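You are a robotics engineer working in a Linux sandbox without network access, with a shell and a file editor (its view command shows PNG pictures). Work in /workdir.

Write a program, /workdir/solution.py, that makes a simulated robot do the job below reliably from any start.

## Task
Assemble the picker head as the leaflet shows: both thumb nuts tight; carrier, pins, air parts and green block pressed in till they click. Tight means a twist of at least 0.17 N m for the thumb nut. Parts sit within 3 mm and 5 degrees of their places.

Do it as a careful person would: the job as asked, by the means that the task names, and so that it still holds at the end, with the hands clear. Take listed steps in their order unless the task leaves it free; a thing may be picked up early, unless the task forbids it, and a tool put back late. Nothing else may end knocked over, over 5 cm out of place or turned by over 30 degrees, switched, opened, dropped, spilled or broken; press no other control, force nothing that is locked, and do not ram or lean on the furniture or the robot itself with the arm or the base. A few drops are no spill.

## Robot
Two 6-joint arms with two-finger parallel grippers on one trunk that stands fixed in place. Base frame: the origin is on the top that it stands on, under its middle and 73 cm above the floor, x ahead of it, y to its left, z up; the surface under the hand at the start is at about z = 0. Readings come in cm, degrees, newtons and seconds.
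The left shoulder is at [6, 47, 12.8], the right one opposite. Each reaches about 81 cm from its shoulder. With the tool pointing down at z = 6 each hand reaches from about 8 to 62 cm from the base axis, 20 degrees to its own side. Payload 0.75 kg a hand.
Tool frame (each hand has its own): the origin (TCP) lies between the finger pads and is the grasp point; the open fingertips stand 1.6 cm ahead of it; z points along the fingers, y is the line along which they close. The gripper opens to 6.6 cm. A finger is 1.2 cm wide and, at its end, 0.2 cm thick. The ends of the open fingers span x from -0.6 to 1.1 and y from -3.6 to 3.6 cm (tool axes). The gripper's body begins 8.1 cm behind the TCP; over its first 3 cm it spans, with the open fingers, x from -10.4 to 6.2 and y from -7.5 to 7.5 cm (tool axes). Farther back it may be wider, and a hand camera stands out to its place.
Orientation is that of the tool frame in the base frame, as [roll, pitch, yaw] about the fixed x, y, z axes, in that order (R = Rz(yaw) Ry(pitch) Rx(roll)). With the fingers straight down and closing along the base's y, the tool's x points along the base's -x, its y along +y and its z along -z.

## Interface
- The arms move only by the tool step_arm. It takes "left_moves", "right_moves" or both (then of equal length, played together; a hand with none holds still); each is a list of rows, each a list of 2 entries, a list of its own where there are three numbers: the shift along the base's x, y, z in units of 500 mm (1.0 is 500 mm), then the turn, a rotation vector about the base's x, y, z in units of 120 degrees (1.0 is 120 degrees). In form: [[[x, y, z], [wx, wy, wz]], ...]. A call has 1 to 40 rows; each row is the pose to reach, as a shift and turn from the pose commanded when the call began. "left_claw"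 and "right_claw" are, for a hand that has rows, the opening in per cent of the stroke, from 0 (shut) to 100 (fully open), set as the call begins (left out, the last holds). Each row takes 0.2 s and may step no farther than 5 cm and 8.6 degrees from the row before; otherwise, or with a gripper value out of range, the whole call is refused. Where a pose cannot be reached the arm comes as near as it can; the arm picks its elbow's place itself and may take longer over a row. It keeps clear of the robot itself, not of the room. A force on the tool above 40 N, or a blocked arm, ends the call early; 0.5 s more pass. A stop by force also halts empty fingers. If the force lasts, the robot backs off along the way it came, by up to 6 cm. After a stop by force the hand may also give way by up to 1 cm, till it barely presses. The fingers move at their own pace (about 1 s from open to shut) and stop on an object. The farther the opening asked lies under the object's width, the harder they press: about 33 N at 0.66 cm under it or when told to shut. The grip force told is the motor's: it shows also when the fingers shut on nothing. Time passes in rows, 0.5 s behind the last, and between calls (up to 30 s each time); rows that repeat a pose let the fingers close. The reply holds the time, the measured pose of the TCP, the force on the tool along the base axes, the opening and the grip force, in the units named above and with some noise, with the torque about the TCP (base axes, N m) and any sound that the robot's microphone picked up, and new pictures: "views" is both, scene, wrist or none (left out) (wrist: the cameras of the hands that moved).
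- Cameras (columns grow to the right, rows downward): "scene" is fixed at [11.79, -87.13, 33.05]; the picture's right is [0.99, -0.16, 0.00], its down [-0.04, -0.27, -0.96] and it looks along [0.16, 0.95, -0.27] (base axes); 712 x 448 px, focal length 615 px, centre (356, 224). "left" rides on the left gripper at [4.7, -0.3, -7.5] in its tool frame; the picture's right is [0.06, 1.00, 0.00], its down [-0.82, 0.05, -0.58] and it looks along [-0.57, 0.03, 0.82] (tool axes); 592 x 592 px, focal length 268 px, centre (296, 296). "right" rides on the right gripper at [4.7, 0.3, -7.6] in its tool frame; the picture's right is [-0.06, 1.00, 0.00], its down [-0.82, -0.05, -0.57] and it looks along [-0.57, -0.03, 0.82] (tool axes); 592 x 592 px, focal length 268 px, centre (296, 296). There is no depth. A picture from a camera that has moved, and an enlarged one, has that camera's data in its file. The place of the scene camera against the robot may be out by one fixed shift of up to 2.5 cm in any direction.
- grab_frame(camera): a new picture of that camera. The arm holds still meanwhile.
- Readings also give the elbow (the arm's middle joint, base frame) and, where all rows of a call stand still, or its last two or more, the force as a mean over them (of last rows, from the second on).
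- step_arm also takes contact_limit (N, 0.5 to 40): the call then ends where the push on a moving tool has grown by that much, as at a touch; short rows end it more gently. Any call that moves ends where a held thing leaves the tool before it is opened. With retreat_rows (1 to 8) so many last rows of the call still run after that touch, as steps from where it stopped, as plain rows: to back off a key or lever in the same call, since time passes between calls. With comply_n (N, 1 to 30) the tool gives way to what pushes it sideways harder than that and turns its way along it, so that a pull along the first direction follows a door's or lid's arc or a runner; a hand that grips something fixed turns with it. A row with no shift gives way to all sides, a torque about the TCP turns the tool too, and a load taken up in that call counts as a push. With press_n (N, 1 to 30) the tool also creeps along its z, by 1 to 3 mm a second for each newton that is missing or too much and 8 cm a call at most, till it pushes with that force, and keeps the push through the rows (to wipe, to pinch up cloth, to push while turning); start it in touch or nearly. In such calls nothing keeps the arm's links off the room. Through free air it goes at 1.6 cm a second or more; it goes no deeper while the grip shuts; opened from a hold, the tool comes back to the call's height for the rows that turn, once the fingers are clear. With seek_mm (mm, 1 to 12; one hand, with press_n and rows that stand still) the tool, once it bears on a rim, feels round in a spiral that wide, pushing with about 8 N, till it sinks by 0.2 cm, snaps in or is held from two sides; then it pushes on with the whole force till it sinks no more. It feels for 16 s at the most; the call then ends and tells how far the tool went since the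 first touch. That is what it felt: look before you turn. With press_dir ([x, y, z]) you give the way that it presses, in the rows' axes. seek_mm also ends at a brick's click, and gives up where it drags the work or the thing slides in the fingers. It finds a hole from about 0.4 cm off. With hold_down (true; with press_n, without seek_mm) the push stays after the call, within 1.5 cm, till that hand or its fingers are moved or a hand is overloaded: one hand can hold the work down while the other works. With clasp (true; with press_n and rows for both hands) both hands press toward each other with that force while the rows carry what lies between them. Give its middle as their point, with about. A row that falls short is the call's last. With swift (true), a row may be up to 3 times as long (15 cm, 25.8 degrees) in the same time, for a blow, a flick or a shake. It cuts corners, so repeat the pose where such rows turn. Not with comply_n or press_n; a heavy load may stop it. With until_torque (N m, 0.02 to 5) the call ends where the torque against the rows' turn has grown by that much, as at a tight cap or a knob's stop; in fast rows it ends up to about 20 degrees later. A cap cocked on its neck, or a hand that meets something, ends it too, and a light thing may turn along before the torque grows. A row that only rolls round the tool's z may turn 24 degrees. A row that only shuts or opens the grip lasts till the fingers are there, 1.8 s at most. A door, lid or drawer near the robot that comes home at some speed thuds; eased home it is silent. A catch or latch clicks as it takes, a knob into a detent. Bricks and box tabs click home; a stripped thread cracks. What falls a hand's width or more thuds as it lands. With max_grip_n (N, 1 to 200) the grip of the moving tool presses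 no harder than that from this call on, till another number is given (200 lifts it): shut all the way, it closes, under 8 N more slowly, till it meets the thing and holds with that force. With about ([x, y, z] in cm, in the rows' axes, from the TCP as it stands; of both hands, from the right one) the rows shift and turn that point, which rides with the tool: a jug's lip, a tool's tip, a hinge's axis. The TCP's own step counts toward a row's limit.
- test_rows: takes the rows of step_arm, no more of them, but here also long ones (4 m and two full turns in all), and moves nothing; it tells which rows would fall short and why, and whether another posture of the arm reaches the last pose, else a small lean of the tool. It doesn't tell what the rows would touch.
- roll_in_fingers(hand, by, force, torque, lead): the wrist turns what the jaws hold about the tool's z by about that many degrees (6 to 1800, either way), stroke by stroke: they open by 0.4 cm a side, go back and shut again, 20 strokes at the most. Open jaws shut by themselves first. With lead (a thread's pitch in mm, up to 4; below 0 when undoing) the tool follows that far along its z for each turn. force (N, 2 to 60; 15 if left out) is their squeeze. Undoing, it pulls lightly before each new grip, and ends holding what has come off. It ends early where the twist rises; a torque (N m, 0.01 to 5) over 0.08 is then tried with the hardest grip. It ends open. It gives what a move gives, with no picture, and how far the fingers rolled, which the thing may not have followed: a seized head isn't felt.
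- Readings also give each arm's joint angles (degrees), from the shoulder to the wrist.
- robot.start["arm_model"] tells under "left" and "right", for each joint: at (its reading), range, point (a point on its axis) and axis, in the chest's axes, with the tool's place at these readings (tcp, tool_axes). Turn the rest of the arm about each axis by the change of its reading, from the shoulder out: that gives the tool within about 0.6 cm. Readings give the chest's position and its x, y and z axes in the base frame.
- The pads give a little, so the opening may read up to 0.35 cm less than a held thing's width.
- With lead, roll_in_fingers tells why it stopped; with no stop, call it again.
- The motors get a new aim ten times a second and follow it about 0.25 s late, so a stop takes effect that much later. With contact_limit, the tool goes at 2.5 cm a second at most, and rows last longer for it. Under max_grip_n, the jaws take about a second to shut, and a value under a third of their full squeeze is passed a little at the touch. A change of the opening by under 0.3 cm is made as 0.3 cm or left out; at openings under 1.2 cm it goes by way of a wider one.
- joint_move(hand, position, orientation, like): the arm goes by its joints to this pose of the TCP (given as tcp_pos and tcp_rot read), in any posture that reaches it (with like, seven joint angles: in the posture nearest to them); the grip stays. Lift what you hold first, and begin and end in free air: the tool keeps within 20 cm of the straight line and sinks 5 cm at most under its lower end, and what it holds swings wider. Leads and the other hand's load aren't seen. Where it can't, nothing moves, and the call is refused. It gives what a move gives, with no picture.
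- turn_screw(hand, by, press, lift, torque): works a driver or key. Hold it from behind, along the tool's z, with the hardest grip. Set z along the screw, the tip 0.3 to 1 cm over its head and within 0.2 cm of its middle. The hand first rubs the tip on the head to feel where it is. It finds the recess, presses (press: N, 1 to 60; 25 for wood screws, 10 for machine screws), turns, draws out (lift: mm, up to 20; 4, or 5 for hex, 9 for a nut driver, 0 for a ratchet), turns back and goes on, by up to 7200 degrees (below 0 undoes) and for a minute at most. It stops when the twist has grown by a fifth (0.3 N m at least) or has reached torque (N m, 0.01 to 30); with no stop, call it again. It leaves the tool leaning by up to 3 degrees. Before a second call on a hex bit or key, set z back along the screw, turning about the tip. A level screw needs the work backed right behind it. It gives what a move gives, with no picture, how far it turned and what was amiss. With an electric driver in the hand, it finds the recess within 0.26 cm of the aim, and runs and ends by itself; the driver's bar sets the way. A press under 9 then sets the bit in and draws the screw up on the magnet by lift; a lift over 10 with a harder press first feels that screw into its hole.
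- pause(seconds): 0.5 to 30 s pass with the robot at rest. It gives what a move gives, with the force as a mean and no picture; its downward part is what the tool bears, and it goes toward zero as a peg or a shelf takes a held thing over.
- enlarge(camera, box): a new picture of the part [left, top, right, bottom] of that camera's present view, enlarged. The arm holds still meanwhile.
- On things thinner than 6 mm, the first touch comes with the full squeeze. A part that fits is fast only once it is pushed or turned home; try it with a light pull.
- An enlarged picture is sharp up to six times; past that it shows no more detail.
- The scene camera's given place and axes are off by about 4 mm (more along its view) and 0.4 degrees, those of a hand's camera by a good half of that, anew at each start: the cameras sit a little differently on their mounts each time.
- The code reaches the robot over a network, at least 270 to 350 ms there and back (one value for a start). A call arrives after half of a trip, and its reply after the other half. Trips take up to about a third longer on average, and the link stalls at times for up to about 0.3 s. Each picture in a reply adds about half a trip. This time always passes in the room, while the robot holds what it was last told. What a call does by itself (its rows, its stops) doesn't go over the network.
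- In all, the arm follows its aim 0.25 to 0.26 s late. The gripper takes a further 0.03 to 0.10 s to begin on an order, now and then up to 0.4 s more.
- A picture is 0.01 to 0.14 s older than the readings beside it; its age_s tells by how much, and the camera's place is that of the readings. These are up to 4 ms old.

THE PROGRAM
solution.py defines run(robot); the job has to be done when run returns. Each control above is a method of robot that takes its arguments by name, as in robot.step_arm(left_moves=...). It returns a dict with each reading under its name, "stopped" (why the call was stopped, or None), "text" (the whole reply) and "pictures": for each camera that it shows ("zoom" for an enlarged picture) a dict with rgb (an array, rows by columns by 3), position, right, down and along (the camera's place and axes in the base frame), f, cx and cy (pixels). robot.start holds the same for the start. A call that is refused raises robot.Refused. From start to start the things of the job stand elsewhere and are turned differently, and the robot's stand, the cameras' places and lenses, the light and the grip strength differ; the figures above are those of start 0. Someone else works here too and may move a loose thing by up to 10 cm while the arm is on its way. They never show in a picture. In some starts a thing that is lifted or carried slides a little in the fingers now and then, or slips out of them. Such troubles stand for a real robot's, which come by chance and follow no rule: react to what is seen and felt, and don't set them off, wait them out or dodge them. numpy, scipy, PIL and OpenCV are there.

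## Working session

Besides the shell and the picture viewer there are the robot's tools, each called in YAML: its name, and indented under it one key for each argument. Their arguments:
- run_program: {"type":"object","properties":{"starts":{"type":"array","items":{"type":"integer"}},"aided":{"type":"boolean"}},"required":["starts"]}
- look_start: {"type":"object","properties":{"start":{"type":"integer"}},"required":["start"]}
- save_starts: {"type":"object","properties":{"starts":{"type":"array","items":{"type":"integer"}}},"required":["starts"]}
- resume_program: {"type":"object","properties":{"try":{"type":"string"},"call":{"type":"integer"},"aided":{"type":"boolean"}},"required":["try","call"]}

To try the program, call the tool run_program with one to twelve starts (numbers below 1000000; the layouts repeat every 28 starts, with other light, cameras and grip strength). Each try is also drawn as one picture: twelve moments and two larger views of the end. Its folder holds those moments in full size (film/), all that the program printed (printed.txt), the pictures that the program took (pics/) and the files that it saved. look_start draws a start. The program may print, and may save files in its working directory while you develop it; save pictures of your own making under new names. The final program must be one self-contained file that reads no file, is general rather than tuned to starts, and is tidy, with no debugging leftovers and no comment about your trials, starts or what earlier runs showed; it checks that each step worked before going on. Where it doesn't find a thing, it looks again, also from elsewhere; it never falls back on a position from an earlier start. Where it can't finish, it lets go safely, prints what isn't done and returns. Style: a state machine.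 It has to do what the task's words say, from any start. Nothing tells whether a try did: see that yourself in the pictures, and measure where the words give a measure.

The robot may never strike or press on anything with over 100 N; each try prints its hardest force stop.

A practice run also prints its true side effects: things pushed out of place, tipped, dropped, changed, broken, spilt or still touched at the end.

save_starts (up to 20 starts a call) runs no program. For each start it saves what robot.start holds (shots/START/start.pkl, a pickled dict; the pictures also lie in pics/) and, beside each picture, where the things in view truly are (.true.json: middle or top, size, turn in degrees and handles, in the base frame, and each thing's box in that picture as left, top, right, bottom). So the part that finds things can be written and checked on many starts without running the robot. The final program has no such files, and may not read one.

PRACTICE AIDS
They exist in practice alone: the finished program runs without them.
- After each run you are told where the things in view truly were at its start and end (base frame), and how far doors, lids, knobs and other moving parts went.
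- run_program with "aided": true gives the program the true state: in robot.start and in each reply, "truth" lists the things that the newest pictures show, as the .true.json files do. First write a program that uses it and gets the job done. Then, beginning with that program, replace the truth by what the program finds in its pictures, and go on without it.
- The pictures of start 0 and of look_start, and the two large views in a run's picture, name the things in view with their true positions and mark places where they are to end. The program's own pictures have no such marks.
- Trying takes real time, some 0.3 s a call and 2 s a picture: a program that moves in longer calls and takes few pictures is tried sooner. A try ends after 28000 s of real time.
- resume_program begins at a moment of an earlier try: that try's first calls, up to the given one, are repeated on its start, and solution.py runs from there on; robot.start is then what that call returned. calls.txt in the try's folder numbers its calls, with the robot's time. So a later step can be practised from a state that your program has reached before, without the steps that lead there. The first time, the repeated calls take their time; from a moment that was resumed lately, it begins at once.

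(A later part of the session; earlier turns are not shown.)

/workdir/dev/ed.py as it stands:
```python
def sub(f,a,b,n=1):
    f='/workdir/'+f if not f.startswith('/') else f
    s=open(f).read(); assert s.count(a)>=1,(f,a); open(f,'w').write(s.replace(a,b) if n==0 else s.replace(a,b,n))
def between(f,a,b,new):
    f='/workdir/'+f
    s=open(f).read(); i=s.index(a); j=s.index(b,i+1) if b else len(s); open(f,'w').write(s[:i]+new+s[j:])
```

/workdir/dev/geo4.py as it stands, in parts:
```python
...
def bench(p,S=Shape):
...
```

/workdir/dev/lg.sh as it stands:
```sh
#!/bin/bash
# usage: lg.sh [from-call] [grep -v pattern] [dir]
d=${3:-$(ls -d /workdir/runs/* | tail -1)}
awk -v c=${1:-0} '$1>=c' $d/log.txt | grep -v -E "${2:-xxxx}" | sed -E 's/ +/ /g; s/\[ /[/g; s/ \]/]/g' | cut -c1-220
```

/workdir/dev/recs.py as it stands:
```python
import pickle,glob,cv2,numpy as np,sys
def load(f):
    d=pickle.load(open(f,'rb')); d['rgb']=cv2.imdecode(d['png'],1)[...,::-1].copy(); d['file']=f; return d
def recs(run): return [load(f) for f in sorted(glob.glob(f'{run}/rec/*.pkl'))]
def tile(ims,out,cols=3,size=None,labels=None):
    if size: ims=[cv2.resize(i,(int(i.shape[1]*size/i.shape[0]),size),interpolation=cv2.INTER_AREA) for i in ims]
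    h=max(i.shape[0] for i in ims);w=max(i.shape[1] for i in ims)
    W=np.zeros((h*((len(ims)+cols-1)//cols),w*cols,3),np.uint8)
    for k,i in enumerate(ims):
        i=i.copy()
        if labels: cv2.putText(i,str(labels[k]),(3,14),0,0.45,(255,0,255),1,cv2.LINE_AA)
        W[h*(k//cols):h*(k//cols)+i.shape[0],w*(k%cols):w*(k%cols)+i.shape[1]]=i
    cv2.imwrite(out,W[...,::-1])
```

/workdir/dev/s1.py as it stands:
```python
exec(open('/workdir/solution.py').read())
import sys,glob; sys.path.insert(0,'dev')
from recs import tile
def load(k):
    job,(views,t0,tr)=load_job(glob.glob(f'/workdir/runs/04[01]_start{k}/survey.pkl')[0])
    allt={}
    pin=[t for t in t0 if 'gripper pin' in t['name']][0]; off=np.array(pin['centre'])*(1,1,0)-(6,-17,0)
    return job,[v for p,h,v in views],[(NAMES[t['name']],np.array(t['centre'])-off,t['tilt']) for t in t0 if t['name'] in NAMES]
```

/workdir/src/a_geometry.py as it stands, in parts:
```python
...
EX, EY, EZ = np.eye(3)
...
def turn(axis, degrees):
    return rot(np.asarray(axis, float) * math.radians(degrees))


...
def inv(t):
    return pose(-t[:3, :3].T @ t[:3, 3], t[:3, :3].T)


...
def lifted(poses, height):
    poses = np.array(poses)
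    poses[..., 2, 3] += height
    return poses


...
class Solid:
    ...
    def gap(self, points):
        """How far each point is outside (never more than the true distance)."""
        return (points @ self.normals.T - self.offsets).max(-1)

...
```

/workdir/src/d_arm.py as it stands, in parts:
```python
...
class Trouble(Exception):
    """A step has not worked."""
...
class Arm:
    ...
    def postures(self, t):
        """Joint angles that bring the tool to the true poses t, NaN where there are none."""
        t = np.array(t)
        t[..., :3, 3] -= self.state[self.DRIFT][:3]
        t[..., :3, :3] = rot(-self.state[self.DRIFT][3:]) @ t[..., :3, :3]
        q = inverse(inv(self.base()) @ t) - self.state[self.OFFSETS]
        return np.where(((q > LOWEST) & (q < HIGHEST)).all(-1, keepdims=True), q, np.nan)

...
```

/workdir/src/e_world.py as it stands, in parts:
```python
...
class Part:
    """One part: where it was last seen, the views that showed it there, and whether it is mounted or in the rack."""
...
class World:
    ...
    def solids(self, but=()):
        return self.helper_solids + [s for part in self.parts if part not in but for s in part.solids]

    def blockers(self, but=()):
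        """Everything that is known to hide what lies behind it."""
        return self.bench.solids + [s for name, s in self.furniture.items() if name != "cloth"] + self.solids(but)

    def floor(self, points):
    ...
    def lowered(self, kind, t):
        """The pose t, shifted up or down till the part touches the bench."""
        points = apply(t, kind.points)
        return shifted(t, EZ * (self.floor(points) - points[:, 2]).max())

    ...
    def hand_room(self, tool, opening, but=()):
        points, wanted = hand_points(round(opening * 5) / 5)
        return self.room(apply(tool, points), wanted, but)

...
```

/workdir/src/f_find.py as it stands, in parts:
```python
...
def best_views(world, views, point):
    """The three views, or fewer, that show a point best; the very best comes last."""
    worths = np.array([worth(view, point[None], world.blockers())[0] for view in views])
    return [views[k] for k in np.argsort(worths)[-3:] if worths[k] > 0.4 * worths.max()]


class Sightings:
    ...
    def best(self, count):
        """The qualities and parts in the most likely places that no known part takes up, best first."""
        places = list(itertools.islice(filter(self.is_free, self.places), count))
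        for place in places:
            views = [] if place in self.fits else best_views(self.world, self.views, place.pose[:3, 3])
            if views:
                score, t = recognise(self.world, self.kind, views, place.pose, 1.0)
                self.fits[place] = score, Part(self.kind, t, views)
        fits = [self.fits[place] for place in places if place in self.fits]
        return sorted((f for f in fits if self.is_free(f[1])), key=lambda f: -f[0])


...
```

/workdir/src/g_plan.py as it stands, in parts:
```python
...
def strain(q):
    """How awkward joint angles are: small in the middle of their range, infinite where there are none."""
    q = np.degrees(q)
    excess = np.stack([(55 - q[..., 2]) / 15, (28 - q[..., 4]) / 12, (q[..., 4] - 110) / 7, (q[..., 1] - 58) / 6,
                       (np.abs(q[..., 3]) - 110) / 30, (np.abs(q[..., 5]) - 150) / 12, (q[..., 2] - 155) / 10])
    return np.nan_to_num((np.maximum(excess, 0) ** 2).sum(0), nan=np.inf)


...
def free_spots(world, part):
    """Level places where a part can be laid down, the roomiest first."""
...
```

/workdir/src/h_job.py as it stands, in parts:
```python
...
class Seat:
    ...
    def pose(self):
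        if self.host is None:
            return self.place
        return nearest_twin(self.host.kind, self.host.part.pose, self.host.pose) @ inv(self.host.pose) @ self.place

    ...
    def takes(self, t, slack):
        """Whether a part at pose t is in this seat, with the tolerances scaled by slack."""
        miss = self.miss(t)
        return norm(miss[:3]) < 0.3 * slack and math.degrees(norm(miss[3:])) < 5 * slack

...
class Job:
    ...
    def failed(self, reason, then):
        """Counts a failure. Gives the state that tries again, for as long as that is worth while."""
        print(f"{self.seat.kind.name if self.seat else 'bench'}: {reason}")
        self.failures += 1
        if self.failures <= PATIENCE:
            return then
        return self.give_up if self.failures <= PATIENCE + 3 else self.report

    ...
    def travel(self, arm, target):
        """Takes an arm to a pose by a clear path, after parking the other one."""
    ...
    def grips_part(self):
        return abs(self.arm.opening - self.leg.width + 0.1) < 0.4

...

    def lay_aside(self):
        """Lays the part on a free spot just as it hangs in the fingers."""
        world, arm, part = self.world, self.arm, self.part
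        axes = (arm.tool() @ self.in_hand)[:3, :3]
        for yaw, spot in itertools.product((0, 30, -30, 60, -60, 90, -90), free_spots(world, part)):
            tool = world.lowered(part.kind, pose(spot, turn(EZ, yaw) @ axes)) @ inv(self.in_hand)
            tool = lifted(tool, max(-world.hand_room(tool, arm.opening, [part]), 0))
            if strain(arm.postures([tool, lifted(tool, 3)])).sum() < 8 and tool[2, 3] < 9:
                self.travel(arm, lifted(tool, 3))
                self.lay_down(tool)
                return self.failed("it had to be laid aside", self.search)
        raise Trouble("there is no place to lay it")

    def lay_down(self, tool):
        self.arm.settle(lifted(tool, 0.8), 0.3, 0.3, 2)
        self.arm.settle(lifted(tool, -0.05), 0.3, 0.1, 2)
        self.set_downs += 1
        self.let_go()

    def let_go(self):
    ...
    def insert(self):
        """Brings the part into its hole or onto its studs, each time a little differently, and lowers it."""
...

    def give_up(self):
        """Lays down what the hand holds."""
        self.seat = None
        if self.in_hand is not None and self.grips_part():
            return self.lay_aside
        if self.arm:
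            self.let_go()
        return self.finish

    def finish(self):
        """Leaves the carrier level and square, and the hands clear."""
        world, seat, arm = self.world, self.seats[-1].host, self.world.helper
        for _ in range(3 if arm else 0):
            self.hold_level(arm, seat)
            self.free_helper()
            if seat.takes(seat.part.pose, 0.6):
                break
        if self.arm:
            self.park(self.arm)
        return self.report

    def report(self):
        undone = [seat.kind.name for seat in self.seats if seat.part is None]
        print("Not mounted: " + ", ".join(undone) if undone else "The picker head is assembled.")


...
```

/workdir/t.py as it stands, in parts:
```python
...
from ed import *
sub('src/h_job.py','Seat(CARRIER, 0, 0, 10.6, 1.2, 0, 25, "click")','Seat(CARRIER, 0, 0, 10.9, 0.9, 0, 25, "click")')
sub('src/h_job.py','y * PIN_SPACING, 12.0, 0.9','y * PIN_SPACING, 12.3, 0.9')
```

```bash
cd /workdir; cat dev/ed.py; cat dev/s7.py; cat dev/build.py
```

```text
def sub(f,a,b,n=1):
    f='/workdir/'+f if not f.startswith('/') else f
    s=open(f).read(); assert s.count(a)>=1,(f,a); open(f,'w').write(s.replace(a,b) if n==0 else s.replace(a,b,n))
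def between(f,a,b,new):
    f='/workdir/'+f
    s=open(f).read(); i=s.index(a); j=s.index(b,i+1) if b else len(s); open(f,'w').write(s[:i]+new+s[j:])
exec(open('/workdir/dev/s1.py').read())
say=lambda *a:None; snap=lambda *a:None
for k in map(int,sys.argv[1:]):
    job,views,tr=load(k); w=job.world; t=time.process_time()
    f=w.find_leaflet(views); o=''
    w.parts+=racked_pins(w,views); o+='%d pins'%len(w.parts)
    dbt=find_parts(w,[s.kind for s in leaflet_seats() if s.kind is not PIN],views)
    for p in w.parts[3:]:
        near=min((x for x in tr if x[0] is p.kind),key=lambda x:norm(x[1]-p.pose[:3,3])); d=norm(near[1]-p.pose[:3,3])
        o+=' %s%s%s'%(p.kind.name[:2]+p.kind.name.split()[-1][:2],'?'*(p in dbt),'' if d<0.35 else ' !%.1f'%d)
    print(k,'cpu %.0f'%(time.process_time()-t),o)
import glob,sys
src=''
for f in sorted(glob.glob('/workdir/src/[a-z]_*.py')): src+=open(f).read()+'\n'
src=src.rstrip('\n')+'\n'
for f in sys.argv[1:]: src+='\n\n'+open(f).read()
open('/workdir/solution.py','w').write(src)
compile(src,'solution.py','exec'); print(len(src.split('\n')),'lines')
```

```bash
cd /workdir; cat > /tmp/e.py <<'EOF'
import sys; sys.path.insert(0,'/workdir/dev')
from ed import *
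sub('src/f_find.py','''    return [views[k] for k in np.argsort(worths)[-3:] if worths[k] > 0.4 * worths.max()]''','''    return [views[k] for k in np.argsort(worths)[-3:] if worths[k] > 0.4 * worths.max(initial=0)]''')
sub('src/f_find.py','''                self.fits[place] = score, Part(self.kind, t, views)
''','''                hidden = any(solid.gap(t[:3, 3]) < 0.5 * self.kind.radius for solid in self.world.uprights())
                self.fits[place] = score * (not hidden), Part(self.kind, t, views)
''')
sub('src/e_world.py','''    def blockers(self, but=()):
        """Everything that is known to hide what lies behind it."""
        return self.bench.solids + [s for name, s in self.furniture.items() if name != "cloth"] + self.solids(but)
''','''    def uprights(self):
        return [solid for name, solid in self.furniture.items() if name in ("left", "right", "mast")]

    def blockers(self, but=()):
        """Everything that is known to hide what lies behind it."""
        return self.bench.solids + self.uprights() + [self.furniture["leaflet"]] + self.solids(but)
''')
between('src/h_job.py','    def lay_aside(self):','    def lay_down','''    def lay_aside(self):
        self.put_away()
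        return self.failed("it had to be laid aside", self.search)

    def put_away(self):
        """Lays the part on a free spot just as it hangs in the fingers."""
        world, arm, part = self.world, self.arm, self.part
        axes = (arm.tool() @ self.in_hand)[:3, :3]
        for yaw, spot in itertools.product((0, 30, -30, 60, -60, 90, -90), free_spots(world, part)):
            tool = world.lowered(part.kind, pose(spot, turn(EZ, yaw) @ axes)) @ inv(self.in_hand)
            tool = lifted(tool, max(-world.hand_room(tool, arm.opening, [part]), 0))
            if strain(arm.postures([tool, lifted(tool, 3)])).sum() < 8 and tool[2, 3] < 9:
                self.travel(arm, lifted(tool, 3))
                return self.lay_down(tool)
        raise Trouble("there is no place to lay it")

''')
between('src/h_job.py','    def give_up(self):','    def finish','''    def give_up(self):
        """Lays down what the hand holds."""
        if self.in_hand is not None and self.grips_part():
            self.put_away()
        elif self.arm:
            self.let_go()
        return self.finish

''')
sub('src/h_job.py','''        undone = [seat.kind.name for seat in self.seats if seat.part is None]
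''','''        undone = [seat.kind.name for seat in self.seats if not (seat.part and (seat.host or seat.takes(seat.part.pose, 1)))]
''')
EOF
python /tmp/e.py; python dev/build.py dev/dbg.py; cat dev/s1.py | head -30; timeout 550 python dev/s7.py 9
```

```text
2610 lines
exec(open('/workdir/solution.py').read())
import sys,glob; sys.path.insert(0,'dev')
from recs import tile
def load(k):
    job,(views,t0,tr)=load_job(glob.glob(f'/workdir/runs/04[01]_start{k}/survey.pkl')[0])
    allt={}
    pin=[t for t in t0 if 'gripper pin' in t['name']][0]; off=np.array(pin['centre'])*(1,1,0)-(6,-17,0)
    return job,[v for p,h,v in views],[(NAMES[t['name']],np.array(t['centre'])-off,t['tilt']) for t in t0 if t['name'] in NAMES]
9 cpu 191 4 pins pipi core spsp inpl cybl grbl enpl aifi thnu thnu pica? pipi?
```

run_program:
  starts: [1]
  aided: true

```text
start 1: the program ran to its end; ended at 998 s after 432 calls; force stops 0; side effects: none; picture: runs/042_start1/film.png
truly, at the start (base frame, cm): insulating plate middle [37.8, 30.5, 2.0], turned -90.0 degrees; cylinder block middle [21.0, 30.5, 3.1], turned -90.0 degrees; return spring middle [7.3, 3.4, 1.1], turned 7.0 degrees; brass piston middle [18.1, 7.3, 3.5], turned 90.0 degrees; end plate middle [29.4, 30.5, 2.0], turned -90.0 degrees; code reader middle [47.2, -19.6, 1.2], turned 3.0 degrees; thumb nut middle [13.1, 20.8, 0.8], turned 100.0 degrees; thumb nut middle [16.5, -13.6, 1.6], turned -24.0 degrees; pin carrier middle [25.4, -13.8, 2.0], turned -65.0 degrees; gripper pin middle [38.5, -8.0, 3.6], turned -90.0 degrees; gripper pin middle [38.5, -11.0, 3.6], turned -90.0 degrees; gripper pin middle [38.5, -14.0, 3.6], turned -90.0 degrees; gripper pin middle [38.5, -17.0, 3.6], turned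 -90.0 degrees; air fitting middle [22.1, -20.9, 1.5], turned 137.0 degrees; air silencer middle [18.4, -21.6, 1.5], turned -160.0 degrees; terminal block middle [14.3, -2.6, 1.1], turned 180.0 degrees
truly, at the end (base frame, cm): insulating plate middle [32.5, 9.1, 3.0], turned -90.0 degrees; cylinder block middle [32.5, 9.0, 5.7], turned 90.0 degrees; return spring middle [32.4, 9.0, 5.3], turned -25.0 degrees; brass piston middle [18.1, 7.3, 3.5], turned 90.0 degrees; end plate middle [29.4, 30.5, 2.0], turned -90.0 degrees; code reader middle [35.1, 17.2, 4.0], turned -90.0 degrees; thumb nut middle [13.1, 20.8, 0.8], turned 100.0 degrees; thumb nut middle [16.5, -13.6, 1.6], turned -24.0 degrees; pin carrier middle [25.4, -13.8, 2.0], turned -65.0 degrees; gripper pin middle [38.5, -8.0, 3.6], turned -90.0 degrees; gripper pin middle [38.5, -11.0, 3.6], turned -90.0 degrees; gripper pin middle [38.5, -14.0, 3.6], turned -90.0 degrees; gripper pin middle [38.5, -17.0, 3.6], turned -90.0 degrees; air fitting middle [28.9, 16.8, 3.5], turned 123.0 degrees; air silencer middle [28.9, 1.2, 3.5], turned 173.0 degrees; terminal block middle [35.1, 0.8, 3.3], turned -90.0 degrees
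cylinder block: it does not go in
spring: it is not in its seat
spring: it is not to be found
spring: it is not in its seat
spring: the fingers missed it
spring: it is not in its seat
spring: it is not to be found
Not mounted: spring, piston, end plate, thumb nut, thumb nut, pin carrier, pin, pin, pin, pin
```

```bash
cd /workdir; dev/lg.sh 0 "slide|localise|grip |push|agree" | head -150
```

```text
 0 0s START 
 3 6s CALIBRATE 
 24 41s SURVEY 
 57 113s leaflet 0.95 [14.07 6.79 0.]
 57 113s found pin [6. -17. 3.54] z[0. 0. 1.] x[1. 0. 0.]
 57 113s found pin [6. -20. 3.54] z[0. 0. 1.] x[1. 0. 0.]
 57 113s found pin [6. -23. 3.54] z[0. 0. 1.] x[1. 0. 0.]
 57 113s found pin [6. -26. 3.54] z[0. 0. 1.] x[1. 0. 0.]
 57 113s found spring [-25.21 -5.57 1.13] z[0.02 -0.03 1.] x[1. 0.01 -0.02]
 57 113s found insulating plate [5.29 21.51 2.03] z[0.01 0. 1.] x[1. -0. -0.01]
 57 113s found thumb nut [-15.98 -22.57 1.68] z[-0.02 -0.02 1.] x[0.99 0.14 0.02]
 57 113s found end plate [-3.12 21.5 2.04] z[0. 0.01 1.] x[1. 0. -0.]
 57 113s found cylinder block [-11.5 21.45 3.22] z[-0. 0. 1.] x[1. -0. 0.]
 57 113s found green block [-18.14 -11.64 1.16] z[0.76 -0.63 0.17] x[0.6 0.77 0.2]
 57 113s found air silencer [-14.1 -30.56 1.5] z[-0.35 0.94 -0.05] x[-0.91 -0.35 -0.2]
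 57 113s found code reader [14.69 -28.56 1.2] z[0.99 -0.14 -0.] x[0.14 0.99 0.02]
 57 113s found air fitting [-10.43 -29.95 1.54] z[0.67 0.74 0.] x[-0.74 0.67 -0.04]
 57 113s found pin carrier ? [-7.09 -22.8 2.04] z[-0.01 0.01 1.] x[0.91 0.42 0.]
 57 113s found piston ? [-14.4 -1.7 3.53] z[-0. 0. 1.] x[1. 0.06 0.]
 57 113s found thumb nut ? [-19.37 11.76 0.85] z[-0.09 0.07 0.99] x[0.99 0.08 0.09]
 57 113s cpu 150.910436607
 60 147s recognise pin carrier 0.81 [-7.11 -22.84 2.] z[0.01 0.01 1.] x[0.9 0.43 -0.01] TRUE-est [0. 0. -0.] tilt 0 yaw -65.0 cpu 2.2
 64 163s recognise piston 0.64 [-14.42 -1.68 3.53] z[0. -0. 1.] x[1. 0.04 -0.] TRUE-est [0. -0. -0.] tilt 0 yaw 90.0 cpu 0.7
 64 163s recognise piston 0.52 [-14.43 -1.68 3.5] z[0. -0. 1.] x[0.99 0.12 -0.] TRUE-est [0. -0. 0.] tilt 0 yaw 90.0 cpu 0.4
 67 169s recognise thumb nut 0.77 [-19.42 11.85 0.8] z[-0.02 0.01 1.] x[1. 0.09 0.02] TRUE-est [0. -0.1 0.] tilt 0 yaw 100.0 cpu 0.8
 67 169s CHOOSE 
 67 169s STEADY air silencer
 67 169s PLAN air silencer
 67 169s leg air silencer right cost 3.6 final 1 pick [-14.67 -29.01 2.34] z[0.19 -0.51 -0.84] x[0.29 -0.79 0.54] open 2.8 place [-3.36 -8.69 5.09] z[-0.22 0.84 -0.5] x[0.13 -0.48 -0.87] cpu 0.1
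 67 169s APPROACH air silencer
 71 183s recognise air silencer 0.83 [-14.09 -30.56 1.57] z[-0.34 0.94 -0.01] x[-0.92 -0.33 -0.19] TRUE-est [-0. -0. -0.1] tilt 92 yaw -160.0 cpu 1.7
 71 183s PLAN air silencer
 71 183s leg air silencer right cost 2.6 final 1 pick [-14.68 -28.93 2.33] z[0.21 -0.59 -0.78] x[0.27 -0.74 0.62] open 2.8 place [-3.6 -8.58 5.21] z[0. 0.79 -0.62] x[0. -0.62 -0.79] cpu 0.0
 71 183s GRASP air silencer
 79 202s CARRY air silencer
 82 211s held 0.84 change [0. -0. -0.04 -3.16 0.81 -2.89] cpu 0.4
 82 211s miss [-0.07 -0.14 3.5 -0.88 -0.44 0.] TRUE-est [-0.03 0.14 0.02] tilt 1 yaw 173.0
 82 211s ALIGN air silencer
 85 215s held 0.83 change [-0. -0. 0.01 -0.03 0.89 0.13] cpu 0.5
 85 215s miss [-0.11 -0.03 1.63 -0.88 -0.05 0.] TRUE-est [0.01 0.03 -0.01] tilt 0 yaw 173.0
 85 215s INSERT air silencer
 91 228s PRESS air silencer
 94 233s ! step_arm None | heard: snap
 95 235s RELEASE air silencer
 98 240s VERIFY air silencer
 100 240s seated 0.71 miss [-0.01 -0.09 0.06 -1.31 -0.15 -0.] TRUE-est [0. 0. 0.] tilt 0 yaw 173.0 cpu 0.5
 100 240s CHOOSE air silencer
 100 240s STEADY air fitting
 100 240s PLAN air fitting
 100 240s leg air fitting right cost 3.3 final 1 pick [-9.28 -28.68 2.46] z[-0.34 -0.37 -0.87] x[-0.58 -0.64 0.5] open 2.9 place [-4.39 7.34 5.14] z[0.75 0.43 -0.5] x[-0.43 -0.25 -0.87] cpu 0.1
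 100 240s APPROACH air fitting
 103 248s recognise air fitting 0.84 [-10.45 -29.94 1.53] z[0.67 0.74 -0.02] x[-0.74 0.67 -0.01] TRUE-est [0.1 0. -0.] tilt 90 yaw 137.0 cpu 0.9
 103 248s PLAN air fitting
 103 248s leg air fitting right cost 3.2 final 1 pick [-9.28 -28.66 2.41] z[-0.35 -0.38 -0.86] x[-0.58 -0.63 0.52] open 2.9 place [-4.39 7.34 5.14] z[0.75 0.43 -0.5] x[-0.43 -0.25 -0.87] cpu 0.0
 103 248s GRASP air fitting
 110 265s CARRY air fitting
 113 273s held 0.89 change [0.02 -0.04 -0.1 -1.45 -0.56 -2.69] cpu 0.5
 113 273s miss [-0.32 -0.13 3.4 -1.18 -1.33 0.] TRUE-est [0.12 0.03 -0.03] tilt 2 yaw 122.0
 113 273s ALIGN air fitting
 116 277s held 0.81 change [-0.02 0. 0.04 0.1 -0.56 0.02] cpu 0.6
 116 277s miss [0.06 0.1 1.48 0.14 -0.46 0.] TRUE-est [0.04 -0. -0.01] tilt 0 yaw 122.0
 116 277s INSERT air fitting
 118 284s PRESS air fitting
 122 290s ! step_arm None | heard: snap
 123 292s ! step_arm None | heard: pop
 123 292s RELEASE air fitting
 125 296s ! step_arm None | heard: snap
 126 298s VERIFY air fitting
 128 298s seated 0.76 miss [0.03 0.01 0.01 0.53 -0.73 0.] TRUE-est [0. 0. 0.1] tilt 0 yaw 123.0 cpu 0.7
 128 298s CHOOSE air fitting
 128 298s STEADY green block
 128 298s PLAN green block
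 128 298s leg green block right cost 3.0 final 1 pick [-17.22 -12.61 2.13] z[-0.26 0.43 -0.86] x[-0.75 0.47 0.46] open 4.5 place [2.6 -8.94 4.7] z[0. 0.79 -0.62] x[0. -0.62 -0.79] cpu 0.0
 128 298s APPROACH green block
 131 306s recognise green block 0.83 [-18.14 -11.68 1.28] z[0.77 -0.62 0.15] x[0.59 0.78 0.21] TRUE-est [-0.1 0.1 -0.2] tilt 76 yaw 180.0 cpu 2.8
 131 306s PLAN green block
 131 306s leg green block right cost 3.0 final 1 pick [-17.2 -12.65 2.22] z[-0.27 0.44 -0.86] x[-0.76 0.45 0.47] open 4.5 place [2.6 -8.95 4.69] z[0. 0.79 -0.61] x[0. -0.61 -0.79] cpu 0.1
 131 306s GRASP green block
 138 325s CARRY green block
 141 333s held 0.58 change [-0. -0.01 0.1 0.87 -5.8 0.02] cpu 0.2
 141 333s miss [0.13 0.2 3.35 5.86 -0.67 -0.6] TRUE-est [-0.03 0.1 -0.07] tilt 6 yaw -92.0
 141 333s ALIGN green block
 145 339s held 0.62 change [-0. 0. 0. 0.76 0.19 0.5] cpu 0.3
 145 339s miss [-0.18 -0.12 1.56 -0.43 0.04 -0.83] TRUE-est [-0.02 0.12 0.01] tilt 1 yaw -91.0
 145 339s INSERT green block
 147 344s PRESS green block
 151 350s ! step_arm None | heard: snap
 152 352s RELEASE green block
 155 358s VERIFY green block
 157 358s seated 0.87 miss [-0.03 -0. 0.04 0.24 0.04 0.17] TRUE-est [0. 0. -0.] tilt 0 yaw -90.0 cpu 0.1
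 157 358s CHOOSE green block
 157 358s STEADY code reader
 157 358s PLAN code reader
 157 358s leg code reader right cost 4.7 final 0 pick [15.16 -28.65 2.1] z[-0. 0.02 -1.] x[0.99 -0.14 -0.] open 4.5 place [-10.3 -14.64 2.93] z[0. 0. -1.] x[-0.64 0.77 0.] cpu 0.1
 157 358s APPROACH code reader
 160 365s recognise code reader 0.83 [14.59 -28.61 1.25] z[0.99 -0.16 0.02] x[0.16 0.99 0.] TRUE-est [0.1 0. -0.] tilt 90 yaw 3.0 cpu 0.8
 160 365s PLAN code reader
 160 365s leg code reader right cost 4.5 final 0 pick [15.04 -28.68 2.16] z[0.02 0. -1.] x[0.99 -0.16 0.02] open 4.5 place [-10.3 -14.64 2.93] z[0. 0. -1.] x[-0.64 0.77 0.] cpu 0.1
 160 365s GRASP code reader
 169 385s CARRY code reader
 171 397s SET_DOWN code reader
 173 397s held 0.86 change [0.06 -0. 0. -0.13 -0.5 0.07] cpu 0.1
 173 397s miss [-12.69 -23.02 0.81 -86.6 -31.39 31.55] TRUE-est [-0.01 0.02 -0.01] tilt 91 yaw -74.0
 178 408s STEADY code reader
 178 408s PLAN code reader
 178 408s leg code reader left cost 2.5 final 1 pick [-11.08 -13.57 2.46] z[0.46 -0.54 -0.71] x[0.45 -0.54 0.71] open 4.5 place [2.6 8.6 5.67] z[-0. -0.71 -0.71] x[0. 0.71 -0.71] cpu 0.0
 178 408s APPROACH code reader
 183 425s recognise code reader 0.88 [-10.04 -14.87 2.02] z[-0.64 0.77 0.02] x[-0.77 -0.64 -0.01] TRUE-est [0. 0.1 -0.] tilt 90 yaw 144.0 cpu 0.6
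 183 425s PLAN code reader
 183 425s leg code reader left cost 2.3 final 1 pick [-11.1 -13.6 2.46] z[0.45 -0.53 -0.72] x[0.46 -0.56 0.69] open 4.5 place [2.6 8.6 5.67] z[-0. -0.71 -0.71] x[0. 0.71 -0.71] cpu 0.0
 183 425s GRASP code reader
 191 442s CARRY code reader
 195 456s held 0.85 change [0.16 -0. -0.08 -0.34 0.01 -0.5] cpu 0.2
 195 456s miss [0.08 0.32 3.68 -0.05 -0. 0.62] TRUE-est [0.02 -0.02 0.02] tilt 2 yaw -89.0
 195 456s ALIGN code reader
 198 459s held 0.80 change [-0.01 0. 0.03 -0.08 0.28 -0.06] cpu 0.1
 198 459s miss [0.02 -0.09 2.09 0.13 -0.12 0.21] TRUE-est [-0.02 -0.01 0.01] tilt 2 yaw -90.0
 198 459s INSERT code reader
 202 468s RELEASE code reader
 205 474s VERIFY code reader
 207 474s seated 0.91 miss [-0.01 0.08 -0.03 0.12 -0.17 -0.11] TRUE-est [0. 0. 0.] tilt 0 yaw -90.0 cpu 0.2
 207 474s CHOOSE code reader
 207 474s STEADY insulating plate
 207 474s PLAN insulating plate
 207 474s leg insulating plate left cost 0.2 final 1 pick [5.3 21.18 3.03] z[-0.01 -0. -1.] x[0. 1. -0.] open 6.6 place [0. -0.33 4.5] z[0. -0. -1.] x[0. 1. -0.] cpu 0.0
 207 474s APPROACH insulating plate
 210 479s recognise insulating plate 0.93 [5.27 21.45 2.01] z[-0. -0. 1.] x[1. 0. 0.] TRUE-est [0. 0.1 -0.] tilt 0 yaw -90.0 cpu 0.3
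 210 479s PLAN insulating plate
 210 479s leg insulating plate left cost 0.0 final 1 pick [5.26 21.11 3.31] z[0. 0. -1.] x[-0. 1. 0.] open 6.6 place [0. -0.33 4.8] z[0. -0. -1.] x[0. 1. -0.] cpu 0.0
 210 479s GRASP insulating plate
 216 493s CARRY insulating plate
 219 497s held 0.74 change [0.03 0.01 0.01 0.3 -0.44 -0.03] cpu 0.2
 219 497s miss [0. 0.21 10.3 -0.4 0.52 0.1] TRUE-est [-0. -0.01 0.] tilt 0 yaw -90.0
 219 497s ALIGN insulating plate
 222 501s held 0.76 change [0.01 -0. 0.01 0.19 -0.18 0.03] cpu 0.2
 222 501s miss [-0.07 -0.02 8.34 -0.38 0.16 -0.17] TRUE-est [-0.03 0.02 0.06] tilt 0 yaw -90.0
 222 501s INSERT insulating plate
 227 508s held 0.76 change [-0. -0. -0.01 -0.29 0.11 -0.] cpu 0.2
 227 508s miss [-0. 0.05 6.76 0.33 -0.32 0.21] TRUE-est [0. 0.05 0.04] tilt 1 yaw -90.0
 230 512s held 0.75 change [0. 0. 0.01 0.2 -0.14 -0.06] cpu 0.1
 230 512s miss [0.04 0.04 4.96 -0.2 0.21 0.36] TRUE-est [-0.04 -0.04 0.04] tilt 0 yaw -90.0
 233 519s RELEASE insulating plate
 236 525s VERIFY insulating plate
 238 525s seated 0.80 miss [-0.03 0.08 -0.04 0.08 -0.14 -0.11] TRUE-est [0. 0.1 0.] tilt 0 yaw -90.0 cpu 0.2
 238 525s CHOOSE insulating plate
 238 525s STEADY cylinder block
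 238 525s PLAN cylinder block
 238 525s leg cylinder block left cost 0.2 final 1 pick [-11.51 21.12 4.42] z[0. -0. -1.] x[0. 1. -0.] open 6.6 place [0. -0.33 6.9] z[0. 0. -1.] x[0. 1. 0.] cpu 0.0
 238 525s APPROACH cylinder block
 241 530s recognise cylinder block 0.85 [-11.53 21.52 3.09] z[0. -0.01 1.] x[1. 0. -0.] TRUE-est [0. -0. 0.] tilt 0 yaw -90.0 cpu 0.4
```

```bash
cd /workdir; dev/lg.sh 241 "localise|agree" | head -130 | cut -c1-190; dev/lg.sh 116 "xxx" | head -22 | cut -c1-190
```

```text
 241 530s recognise cylinder block 0.85 [-11.53 21.52 3.09] z[0. -0.01 1.] x[1. 0. -0.] TRUE-est [0. -0. 0.] tilt 0 yaw -90.0 cpu 0.4
 241 530s PLAN cylinder block
 241 530s leg cylinder block left cost 0.0 final 1 pick [-11.53 21.18 4.29] z[-0. 0.01 -1.] x[-0. 1. 0.01] open 6.6 place [0. -0.33 6.9] z[0. 0. -1.] x[0. 1. 0.] cpu 0.0
 241 530s GRASP cylinder block
 242 533s grip 6.60 -> 6.59 0.0
 243 536s slide l [-11.53 21.18 6.29] err [0.13 -0.06 -0.06 0.06 -0.03 -0.38] F [0. -1. 1.] 
 244 538s slide l [-11.53 21.18 4.99] err [0.13 0.01 -0.03 0.09 -0.07 0.11] F [-2. 4. -3.] 
 245 540s slide l [-11.53 21.18 4.29] err [0. 0.05 -0.08 0.06 0.06 -0.04] F [0. 2. -4.] 
 246 542s grip 0.00 -> 5.16 32.5
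 247 544s slide l [-11.49 21.22 7.64] err [0.01 -0.11 0.04 0.02 -0.05 0.27] F [4. -3. -4.] TRUE-est [-0.01 -0.01 0.06] tilt 0 yaw -90.0
 247 544s CARRY cylinder block
 250 548s held 0.78 change [-0.06 -0. 0.03 -0.02 -0.56 0.03] cpu 0.2
 250 548s miss [-0.11 0.09 10.01 -1.21 -0.31 0.08] TRUE-est [0.01 0.01 -0.01] tilt 1 yaw -90.0
 250 548s ALIGN cylinder block
 251 552s slide l [0. -0.25 14.37] err [-0.09 0.03 0.18 0.08 0.01 -0.22] F [-3. 2. -7.] TRUE-est [-0.01 -0.03 0.02] tilt 0 yaw -90.0
 253 552s held 0.79 change [0.01 0. -0.01 -0.11 0.09 0.08] cpu 0.2
 253 552s miss [-0.09 0.03 7.7 0.15 -0.11 -0.29] TRUE-est [-0.01 -0.03 -0.] tilt 0 yaw -90.0
 253 552s INSERT cylinder block
 254 556s slide l [0. -0.26 13.91] err [0.09 0.06 0.08 -0.15 -0.21 -0.04] F [-2. 5. -6.] TRUE-est [0. 0.04 -0.03] tilt 0 yaw -90.0
 255 558s slide l [0. -0.26 13.91] err [-0.03 0. 0.04 0.05 -0.11 -0.13] F [1. -2. -6.] TRUE-est [0.03 -0. 0.01] tilt 0 yaw -90.0
 256 560s slide l [0. -0.26 13.06] err [0.05 -0.07 0.09 0.05 -0. -0.08] F [2. -3. 3.] TRUE-est [-0.05 0.07 0.01] tilt 0 yaw -90.0
 257 562s slide l [0. -0.26 12.96] err [-0.08 0.08 0.1 -0.35 -0.21 -0.13] F [12. -16. -2.] TRUE-est [-0.02 0.03 0.] tilt 0 yaw -90.0
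 259 562s held 0.80 change [0. -0. -0. 0.15 -0. 0.] cpu 0.1
 259 562s miss [-0.08 0.08 6.2 -0.34 -0.05 -0.11] TRUE-est [-0.02 0.02 0.] tilt 0 yaw -90.0
 260 565s slide l [0. -0.26 11.25] err [-0.06 0.06 0.83 -0.45 -0.15 0.01] F [6. -6. 17.] TRUE-est [-0.04 0.05 -0.03] tilt 0 yaw -90.0
 261 567s push 3 miss [-0.06 0.05 5.23 -0.15 -0.04 0.03] F [-6. 10. 1.] TRUE-est [-0.04 0.05 -0.03] tilt 0 yaw -90.0
 262 568s push 6 miss [-0.06 0.04 5.23 -0.15 -0.04 0.03] F [-3. 5. 8.] TRUE-est [-0.04 0.06 -0.03] tilt 0 yaw -90.0
 262 568s FAILED 1 Trouble('it does not go in') -> recover
 262 568s RECOVER cylinder block
 264 572s slide l [-0.05 -0.23 15.05] err [-0.01 -0.02 0.24 -0.47 -0.34 -0.02] F [-1. 2. -4.] TRUE-est [-0.04 -0. -0.03] tilt 1 yaw -90.0
 266 572s held 0.79 change [-0. 0.01 -0. -0.29 -0.05 -0.1] cpu 0.1
 266 572s miss [-0.08 -0. 8.44 -0.69 -0.57 0.14] TRUE-est [-0.02 0. -0.04] tilt 1 yaw -90.0
 266 572s PLAN cylinder block
 266 572s leg cylinder block left cost 0.0 final 1 pick [-0.1 -0.25 15.29] z[0.01 -0. -1.] x[-0. 1. -0.] open 6.6 place [0. 0.26 6.85] z[0. -0.01 -1.] x[0. -1. 0.01] cpu 0.0
 266 572s CARRY cylinder block
 269 582s held 0.76 change [-0.01 0.01 0.03 0.02 -0.22 0.1] cpu 0.2
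 269 582s miss [0.08 -0.03 9.24 0.76 0.03 -0.42] TRUE-est [0.02 -0.07 0.06] tilt 0 yaw 90.0
 269 582s ALIGN cylinder block
 270 585s slide l [0.01 0.25 14.38] err [0.02 -0.12 0.01 -0.07 -0.07 0.12] F [-1. -1. -5.] TRUE-est [-0.02 -0.08 -0.02] tilt 0 yaw 90.0
 272 585s held 0.78 change [-0.01 0. 0. -0.06 -0. 0.03] cpu 0.2
 272 585s miss [-0. -0.12 7.51 -0.05 -0.01 0.1] TRUE-est [0. -0.08 -0.01] tilt 0 yaw 90.0
 272 585s INSERT cylinder block
 273 589s slide l [0.01 0.24 13.93] err [0.01 -0.05 0.2 0.05 -0.01 0.09] F [3. -5. -1.] TRUE-est [-0.01 -0.05 -0.05] tilt 0 yaw 90.0
 274 591s slide l [0.01 0.24 13.08] err [-0.08 0.06 0.05 0.25 0.3 0.03] F [2. -3. 3.] TRUE-est [-0.01 -0.06 0.05] tilt 0 yaw 90.0
 275 593s slide l [0.01 0.24 12.98] err [-0.08 0.14 -0.12 0.25 0.01 0.] F [7. -9. 0.] TRUE-est [-0.02 -0.04 0.02] tilt 0 yaw 90.0
 277 593s held 0.78 change [0.02 0. -0.02 -0.16 0.04 -0.03] cpu 0.2
 277 593s miss [-0.1 0.12 5.99 0.2 0.18 0.02] TRUE-est [-0. -0.02 0.01] tilt 0 yaw 90.0
 278 596s slide l [0.01 0.26 11.26] err [-0.06 -0. -0.02 0.38 0.29 0.03] F [2. -3. 2.] TRUE-est [0.06 -0.01 0.02] tilt 0 yaw 90.0
 280 596s held 0.79 change [0. -0.01 -0.01 0.19 -0.03 -0.11] cpu 0.2
 280 596s miss [-0.06 -0.01 4.37 0.4 0.12 0.14] TRUE-est [0.06 0.01 -0.07] tilt 0 yaw 90.0
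 281 600s slide l [0.01 0.26 9.55] err [-0.08 0.06 0.02 0.3 0.14 -0.07] F [2. -3. 3.] TRUE-est [-0.02 0.03 -0.01] tilt 0 yaw 90.0
 282 602s slide l [0.01 0.26 7.85] err [-0.09 0.05 -0.02 0.17 0.06 0.02] F [2. -3. 3.] TRUE-est [-0.01 0.04 0.02] tilt 0 yaw 90.0
 283 604s slide l [0.01 0.26 6.75] err [-0.08 0.06 0.11 0.17 0.08 -0.24] F [2. -3. 6.] TRUE-est [0.08 -0.06 -0.01] tilt 0 yaw 90.0
 283 604s RELEASE cylinder block
 285 606s grip 5.96 -> 5.97 0.0
 286 609s slide l [-0.07 0.32 12.37] err [-0.09 -0.09 -0.02 0.06 0.11 -0.14] F [6. -6. 1.] 
 286 609s VERIFY cylinder block
 288 609s seated 0.84 miss [-0.04 0.07 -0.05 -0.02 -0.33 -0.25] TRUE-est [0. 0. 0.] tilt 0 yaw 90.0 cpu 0.2
 288 609s CHOOSE cylinder block
 288 609s STEADY spring
 288 609s PLAN spring
 288 609s leg spring left cost 2.4 final 1 pick [-24.8 -5.22 2.6] z[-0.51 -0.49 -0.71] x[0.48 0.53 -0.7] open 3.8 place [0.53 0.14 9.86] z[-0.68 -0.18 -0.71] x[0.68 0.18 -0.71] cpu 0.5
 288 609s APPROACH spring
 292 622s recognise spring 0.90 [-25.22 -5.62 1.21] z[0.01 0.01 1.] x[1. -0.02 -0.01] TRUE-est [0. 0. -0.1] tilt 0 yaw 7.0 cpu 0.7
 292 622s PLAN spring
 292 622s leg spring left cost 2.3 final 1 pick [-24.81 -5.22 2.66] z[-0.52 -0.5 -0.7] x[0.5 0.49 -0.72] open 3.8 place [0.53 0.14 9.86] z[-0.68 -0.18 -0.71] x[0.68 0.18 -0.71] cpu 0.5
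 292 622s GRASP spring
 293 626s grip 3.77 -> 3.75 0.0
 294 629s slide l [-24.81 -5.22 4.66] err [-0.09 -0.03 0.01 0.16 -0.06 -0.23] F [-1. 0. -2.] 
 295 631s slide l [-24.81 -5.22 3.36] err [-0.04 -0.01 -0.12 0.12 0.05 -0.22] F [-1. -0. -2.] 
 296 633s slide l [-24.81 -5.22 2.66] err [0.01 0.03 0.01 0.11 -0.1 -0.31] F [-1. 2. -2.] 
 297 635s grip 0.00 -> 2.16 32.9
 298 637s slide l [-24.77 -5.28 7.96] err [0.01 0.1 -0.03 -0. -0.16 0.07] F [0. -1. -1.] TRUE-est [0.05 -0.03 -0.07] tilt 0 yaw 6.0
 298 637s CARRY spring
 301 642s held 0.71 change [0. -0.01 0.04 1.14 -0. 1.77] cpu 0.1
 301 642s miss [-0.1 -0.05 7.05 -0.9 -0.37 -0.] TRUE-est [0. 0.05 -0.05] tilt 1 yaw -23.0
 301 642s ALIGN spring
 302 645s slide l [0.54 0.13 11.4] err [-0.01 0.03 -0.04 -0.07 -0.07 -0.03] F [-7. 7. -4.] TRUE-est [0.01 -0.03 -0.06] tilt 1 yaw -23.0
 304 645s held 0.70 change [0.02 0. -0.03 -3.4 0.95 -3.82] cpu 0.2
 304 645s miss [0.05 0.03 4.53 0.5 -0.88 0.] TRUE-est [-0.05 -0.03 -0.03] tilt 1 yaw -23.0
 304 645s INSERT spring
 305 649s slide l [0.53 0.14 10.93] err [0.01 -0.05 0.03 -0.3 -0.17 -0.09] F [9. -7. 1.] TRUE-est [-0.02 0.06 -0.08] tilt 0 yaw -23.0
 306 651s slide l [0.53 0.14 10.08] err [-0.12 0.08 -0.02 0.24 0.07 0.09] F [5. -3. 5.] TRUE-est [-0.07 0.01 -0.08] tilt 0 yaw -23.0
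 307 652s slide l [0.53 0.14 9.78] err [-0.08 0.02 -0.05 0.09 0.13 0.02] F [-1. 1. 3.] TRUE-est [-0.02 -0.02 -0.05] tilt 0 yaw -23.0
 307 652s RELEASE spring
 309 655s grip 2.96 -> 2.97 0.0
 310 658s slide l [0.48 0.16 15.33] err [-0.14 0.09 -0.04 -0.06 -0.1 0.14] F [10. -8. 3.] 
 310 658s VERIFY spring
 312 658s seated 0.33 miss [-0.07 0.04 3.38 5.08 -2.02 -0.] TRUE-est [-0.1 0. -0.] tilt 0 yaw -25.0 cpu 0.3
 315 664s seated 0.39 miss [-0.03 0.05 3.42 4.34 -4.54 -0.] TRUE-est [-0.1 0. -0.] tilt 0 yaw -25.0 cpu 0.4
 315 664s FAILED 1 'it is not in its seat' -> search
 315 664s SEARCH spring
 317 669s sightings spring 0.49[-0.3 0.5 9.3] cpu 0
 325 686s sightings spring 0.33[-0.2 0.6 9.3] cpu 2
 354 771s sightings spring 0.33[-0.2 0.6 9.3] cpu 3
 354 771s FAILED 6 Trouble('it is not to be found') -> recover
 354 771s RECOVER spring
 356 789s grip 4.53 -> 4.51 0.0
 356 789s VERIFY spring
 358 789s seated 0.00 miss [0. 0. 0. 0. 0. 0.] TRUE-est [-0.1 0. -0.] tilt 0 yaw -25.0 cpu 0.0
 362 798s seated 0.39 miss [0.02 -0.06 3.28 4.25 -2.51 -0.] TRUE-est [-0.1 0. -0.] tilt 0 yaw -25.0 cpu 0.2
 362 798s FAILED 7 'it is not in its seat' -> search
 362 798s SEARCH spring
 364 803s sightings spring 0.59[-0.3 0.3 9.4] cpu 0
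 367 812s recognise spring 0.28 [-0.09 0.05 9.16] z[0.71 -0.7 0.02] x[0.7 0.71 0.07] TRUE-est [-0. -0. -3.9] tilt 0 yaw -25.0 cpu 0.7
 367 812s recognise spring 0.44 [-0.64 -0.42 9.33] z[-0.24 -0.43 0.87] x[0.97 -0.13 0.21] TRUE-est [0.5 0.4 -4.] tilt 0 yaw -25.0 cpu 0.3
 367 812s STEADY spring
 367 812s PLAN spring
 367 812s leg spring left cost 0.3 final 1 pick [-1.1 -1.24 10.62] z[0.18 0.32 -0.93] x[0.45 0.81 0.37] open 3.8 place [0. 0.17 9.99] z[0. 0.14 -0.99] x[0. -0.99 -0.14] cpu 0.0
 367 812s APPROACH spring
 370 817s recognise spring 0.33 [0.03 0.06 9.15] z[-0.03 0.04 1.] x[1. -0.07 0.04] TRUE-est [-0.1 -0.1 -3.9] tilt 0 yaw -25.0 cpu 0.7
 370 817s PLAN spring
 370 817s leg spring left cost 0.1 final 1 pick [-0.04 -0.21 10.71] z[0.03 -0.04 -1.] x[0.07 1. -0.03] open 3.8 place [0. -0.33 9.95] z[0. 0. -1.] x[0. 1. 0.] cpu 0.0
 370 817s APPROACH spring
 373 823s recognise spring 0.39 [-0.13 0.5 9.25] z[0.01 0.2 0.98] x[0.99 -0.16 0.02] TRUE-est [0. -0.5 -3.9] tilt 0 yaw -25.0 cpu 0.2
 373 823s PLAN spring
 373 823s leg spring left cost 0.1 final 1 pick [-0.13 0.49 10.83] z[-0.01 -0.2 -0.98] x[0.05 0.98 -0.2] open 3.8 place [0. -0.33 9.95] z[0. 0. -1.] x[0. 1. 0.] cpu 0.0
 373 823s GRASP spring
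 374 826s grip 3.77 -> 3.75 0.0
 375 828s slide l [-0.13 0.49 12.83] err [0.17 -0.09 -0.02 0.15 -0.02 0.01] F [2. -5. 0.] 
 376 830s slide l [-0.13 0.49 12.83] err [0.09 -0.01 -0.11 0.14 -0.02 0.1] F [7. -9. 3.] 
 377 832s slide l [-0.13 0.49 11.53] err [-0.05 -0.07 -0.1 0.24 0.38 0.05] F [2. -3. -1.] 
 378 834s slide l [-0.13 0.49 10.83] err [0.06 0.01 0.2 -0.07 0. -0.02] F [3. -4. 2.] 
 379 836s slide l [-0.13 0.49 10.83] err [-0.07 -0.03 -0.12 0.13 0.2 -0.07] F [-4. 4. -3.] 
 380 838s grip 0.00 -> 0.00 25.8
 380 838s FAILED 8 Trouble('the fingers missed it') -> recover
 380 838s RECOVER spring
 382 840s grip 0.80 -> 0.81 0.0
 383 843s slide l [-0.13 0.45 16.21] err [0.01 -0.03 -0.12 0.13 -0.25 0.] F [0. -1. -2.] 
 383 843s VERIFY spring
 116 277s localise 0.81 n 455 corr [-0.01 -0.01 -0.04 -0.02 -0.01 0.]
 116 277s held 0.81 change [-0.02 0. 0.04 0.1 -0.56 0.02] cpu 0.6
 116 277s miss [0.06 0.1 1.48 0.14 -0.46 0.] TRUE-est [0.04 -0. -0.01] tilt 0 yaw 122.0
 116 277s INSERT air fitting
 117 281s slide r [-4.34 7.36 6.46] err [-0.02 0.03 0.07 0.09 0.06 -0.06] F [-0. 1. -1.] TRUE-est [0.02 0.07 0.03] tilt 0 yaw 122.0
 118 284s slide r [-4.34 7.36 5.61] err [-0.06 0.02 0.29 0.22 -0.19 -0.11] F [-1. 3. 5.] TRUE-est [0.05 0.08 0.05] tilt 0 yaw 122.0
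 118 284s PRESS air fitting
 119 285s push 4 miss [-0.05 0.02 0.68 0.29 -0.49 0.] F [1. 9. 9.] TRUE-est [0.05 0.08 -0.01] tilt 0 yaw 122.0
 120 287s push 8 miss [-0.1 -0.13 0.13 0.03 -0.57 0.] F [1. 7. 10.] TRUE-est [0.1 0.13 0.04] tilt 1 yaw 122.0
 121 289s push 12 miss [-0.11 -0.13 0.11 0.22 -0.59 0.] F [0. 8. 17.] TRUE-est [0.11 0.13 0.06] tilt 2 yaw 122.0
 122 290s ! step_arm None | heard: snap
 122 290s push 16 miss [-0.12 -0.08 0.01 0.47 -0.89 0.] F [3. 18. 19.] TRUE-est [0.12 0.08 0.06] tilt 2 yaw 123.0
 123 292s ! step_arm None | heard: pop
 123 292s RELEASE air fitting
 125 296s ! step_arm None | heard: snap
 125 296s grip 2.15 -> 2.16 0.0
 126 298s slide r [-4.43 7.21 10.75] err [0.02 -0.08 0.3 0.2 0.21 -0.36] F [-2. -6. -1.] 
 126 298s VERIFY air fitting
 128 298s localise 0.72 n 613 corr [-0.02 0.04 0. 0.06 0.04 0.15]
 128 298s seated 0.76 miss [0.03 0.01 0.01 0.53 -0.73 0.] TRUE-est [0. 0. 0.1] tilt 0 yaw 123.0 cpu 0.7
 128 298s CHOOSE air fitting
 128 298s STEADY green block
```

```bash
cd /workdir; cat dev/sheet.py; ls runs/042_start1 ; ls runs/042_start1/dbg | tr '\n' ' '; sed -n 120,128p runs/042_start1/calls.txt | cut -c1-400; python dev/sheet.py 3 450 runs/042_start1/dbg/031[25]*seated* runs/042_start1/dbg/036[27]* runs/042_start1/dbg/0370*
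```

```text
import sys,glob,cv2
sys.path.insert(0,'/workdir/dev')
from recs import tile
fs=[]
cols=int(sys.argv[1]); size=int(sys.argv[2])
for a in sys.argv[3:]: fs+=sorted(glob.glob(a))
tile([cv2.imread(f)[...,::-1] for f in fs],'/workdir/pics/a.png',cols,size)
print(len(fs))
calls.txt
dbg
film
film.png
log.txt
pics
printed.txt
solution.py
st
0060_000_rec.jpg 0064_001_rec.jpg 0064_002_rec.jpg 0067_003_rec.jpg 0071_004_rec.jpg 0082_005_held.jpg 0085_006_held.jpg 0100_007_seated.jpg 0103_008_rec.jpg 0113_009_held.jpg 0116_010_held.jpg 0128_011_seated.jpg 0131_012_rec.jpg 0141_013_held.jpg 0145_014_held.jpg 0157_015_seated.jpg 0160_016_rec.jpg 0173_017_held.jpg 0183_018_rec.jpg 0195_019_held.jpg 0198_020_held.jpg 0207_021_seated.jpg 0210_022_rec.jpg 0219_023_held.jpg 0222_024_held.jpg 0227_025_held.jpg 0230_026_held.jpg 0238_027_seated.jpg 0241_028_rec.jpg 0250_029_held.jpg 0253_030_held.jpg 0259_031_held.jpg 0266_032_held.jpg 0269_033_held.jpg 0272_034_held.jpg 0277_035_held.jpg 0280_036_held.jpg 0288_037_seated.jpg 0292_038_rec.jpg 0301_039_held.jpg 0304_040_held.jpg 0312_041_seated.jpg 0315_042_seated.jpg 0358_043_seated.jpg 0362_044_seated.jpg 0367_045_rec.jpg 0367_046_rec.jpg 0370_047_rec.jpg 0373_048_rec.jpg 0385_049_seated.jpg 0389_050_seated.jpg 120 286.9 s step_arm
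121 288.7 s step_arm
122 290.4 s step_arm
123 292.3 s step_arm
124 293.6 s step_arm
125 295.7 s step_arm
126 298.5 s step_arm
127 299.2 s grab_frame
128 299.8 s enlarge
6
```

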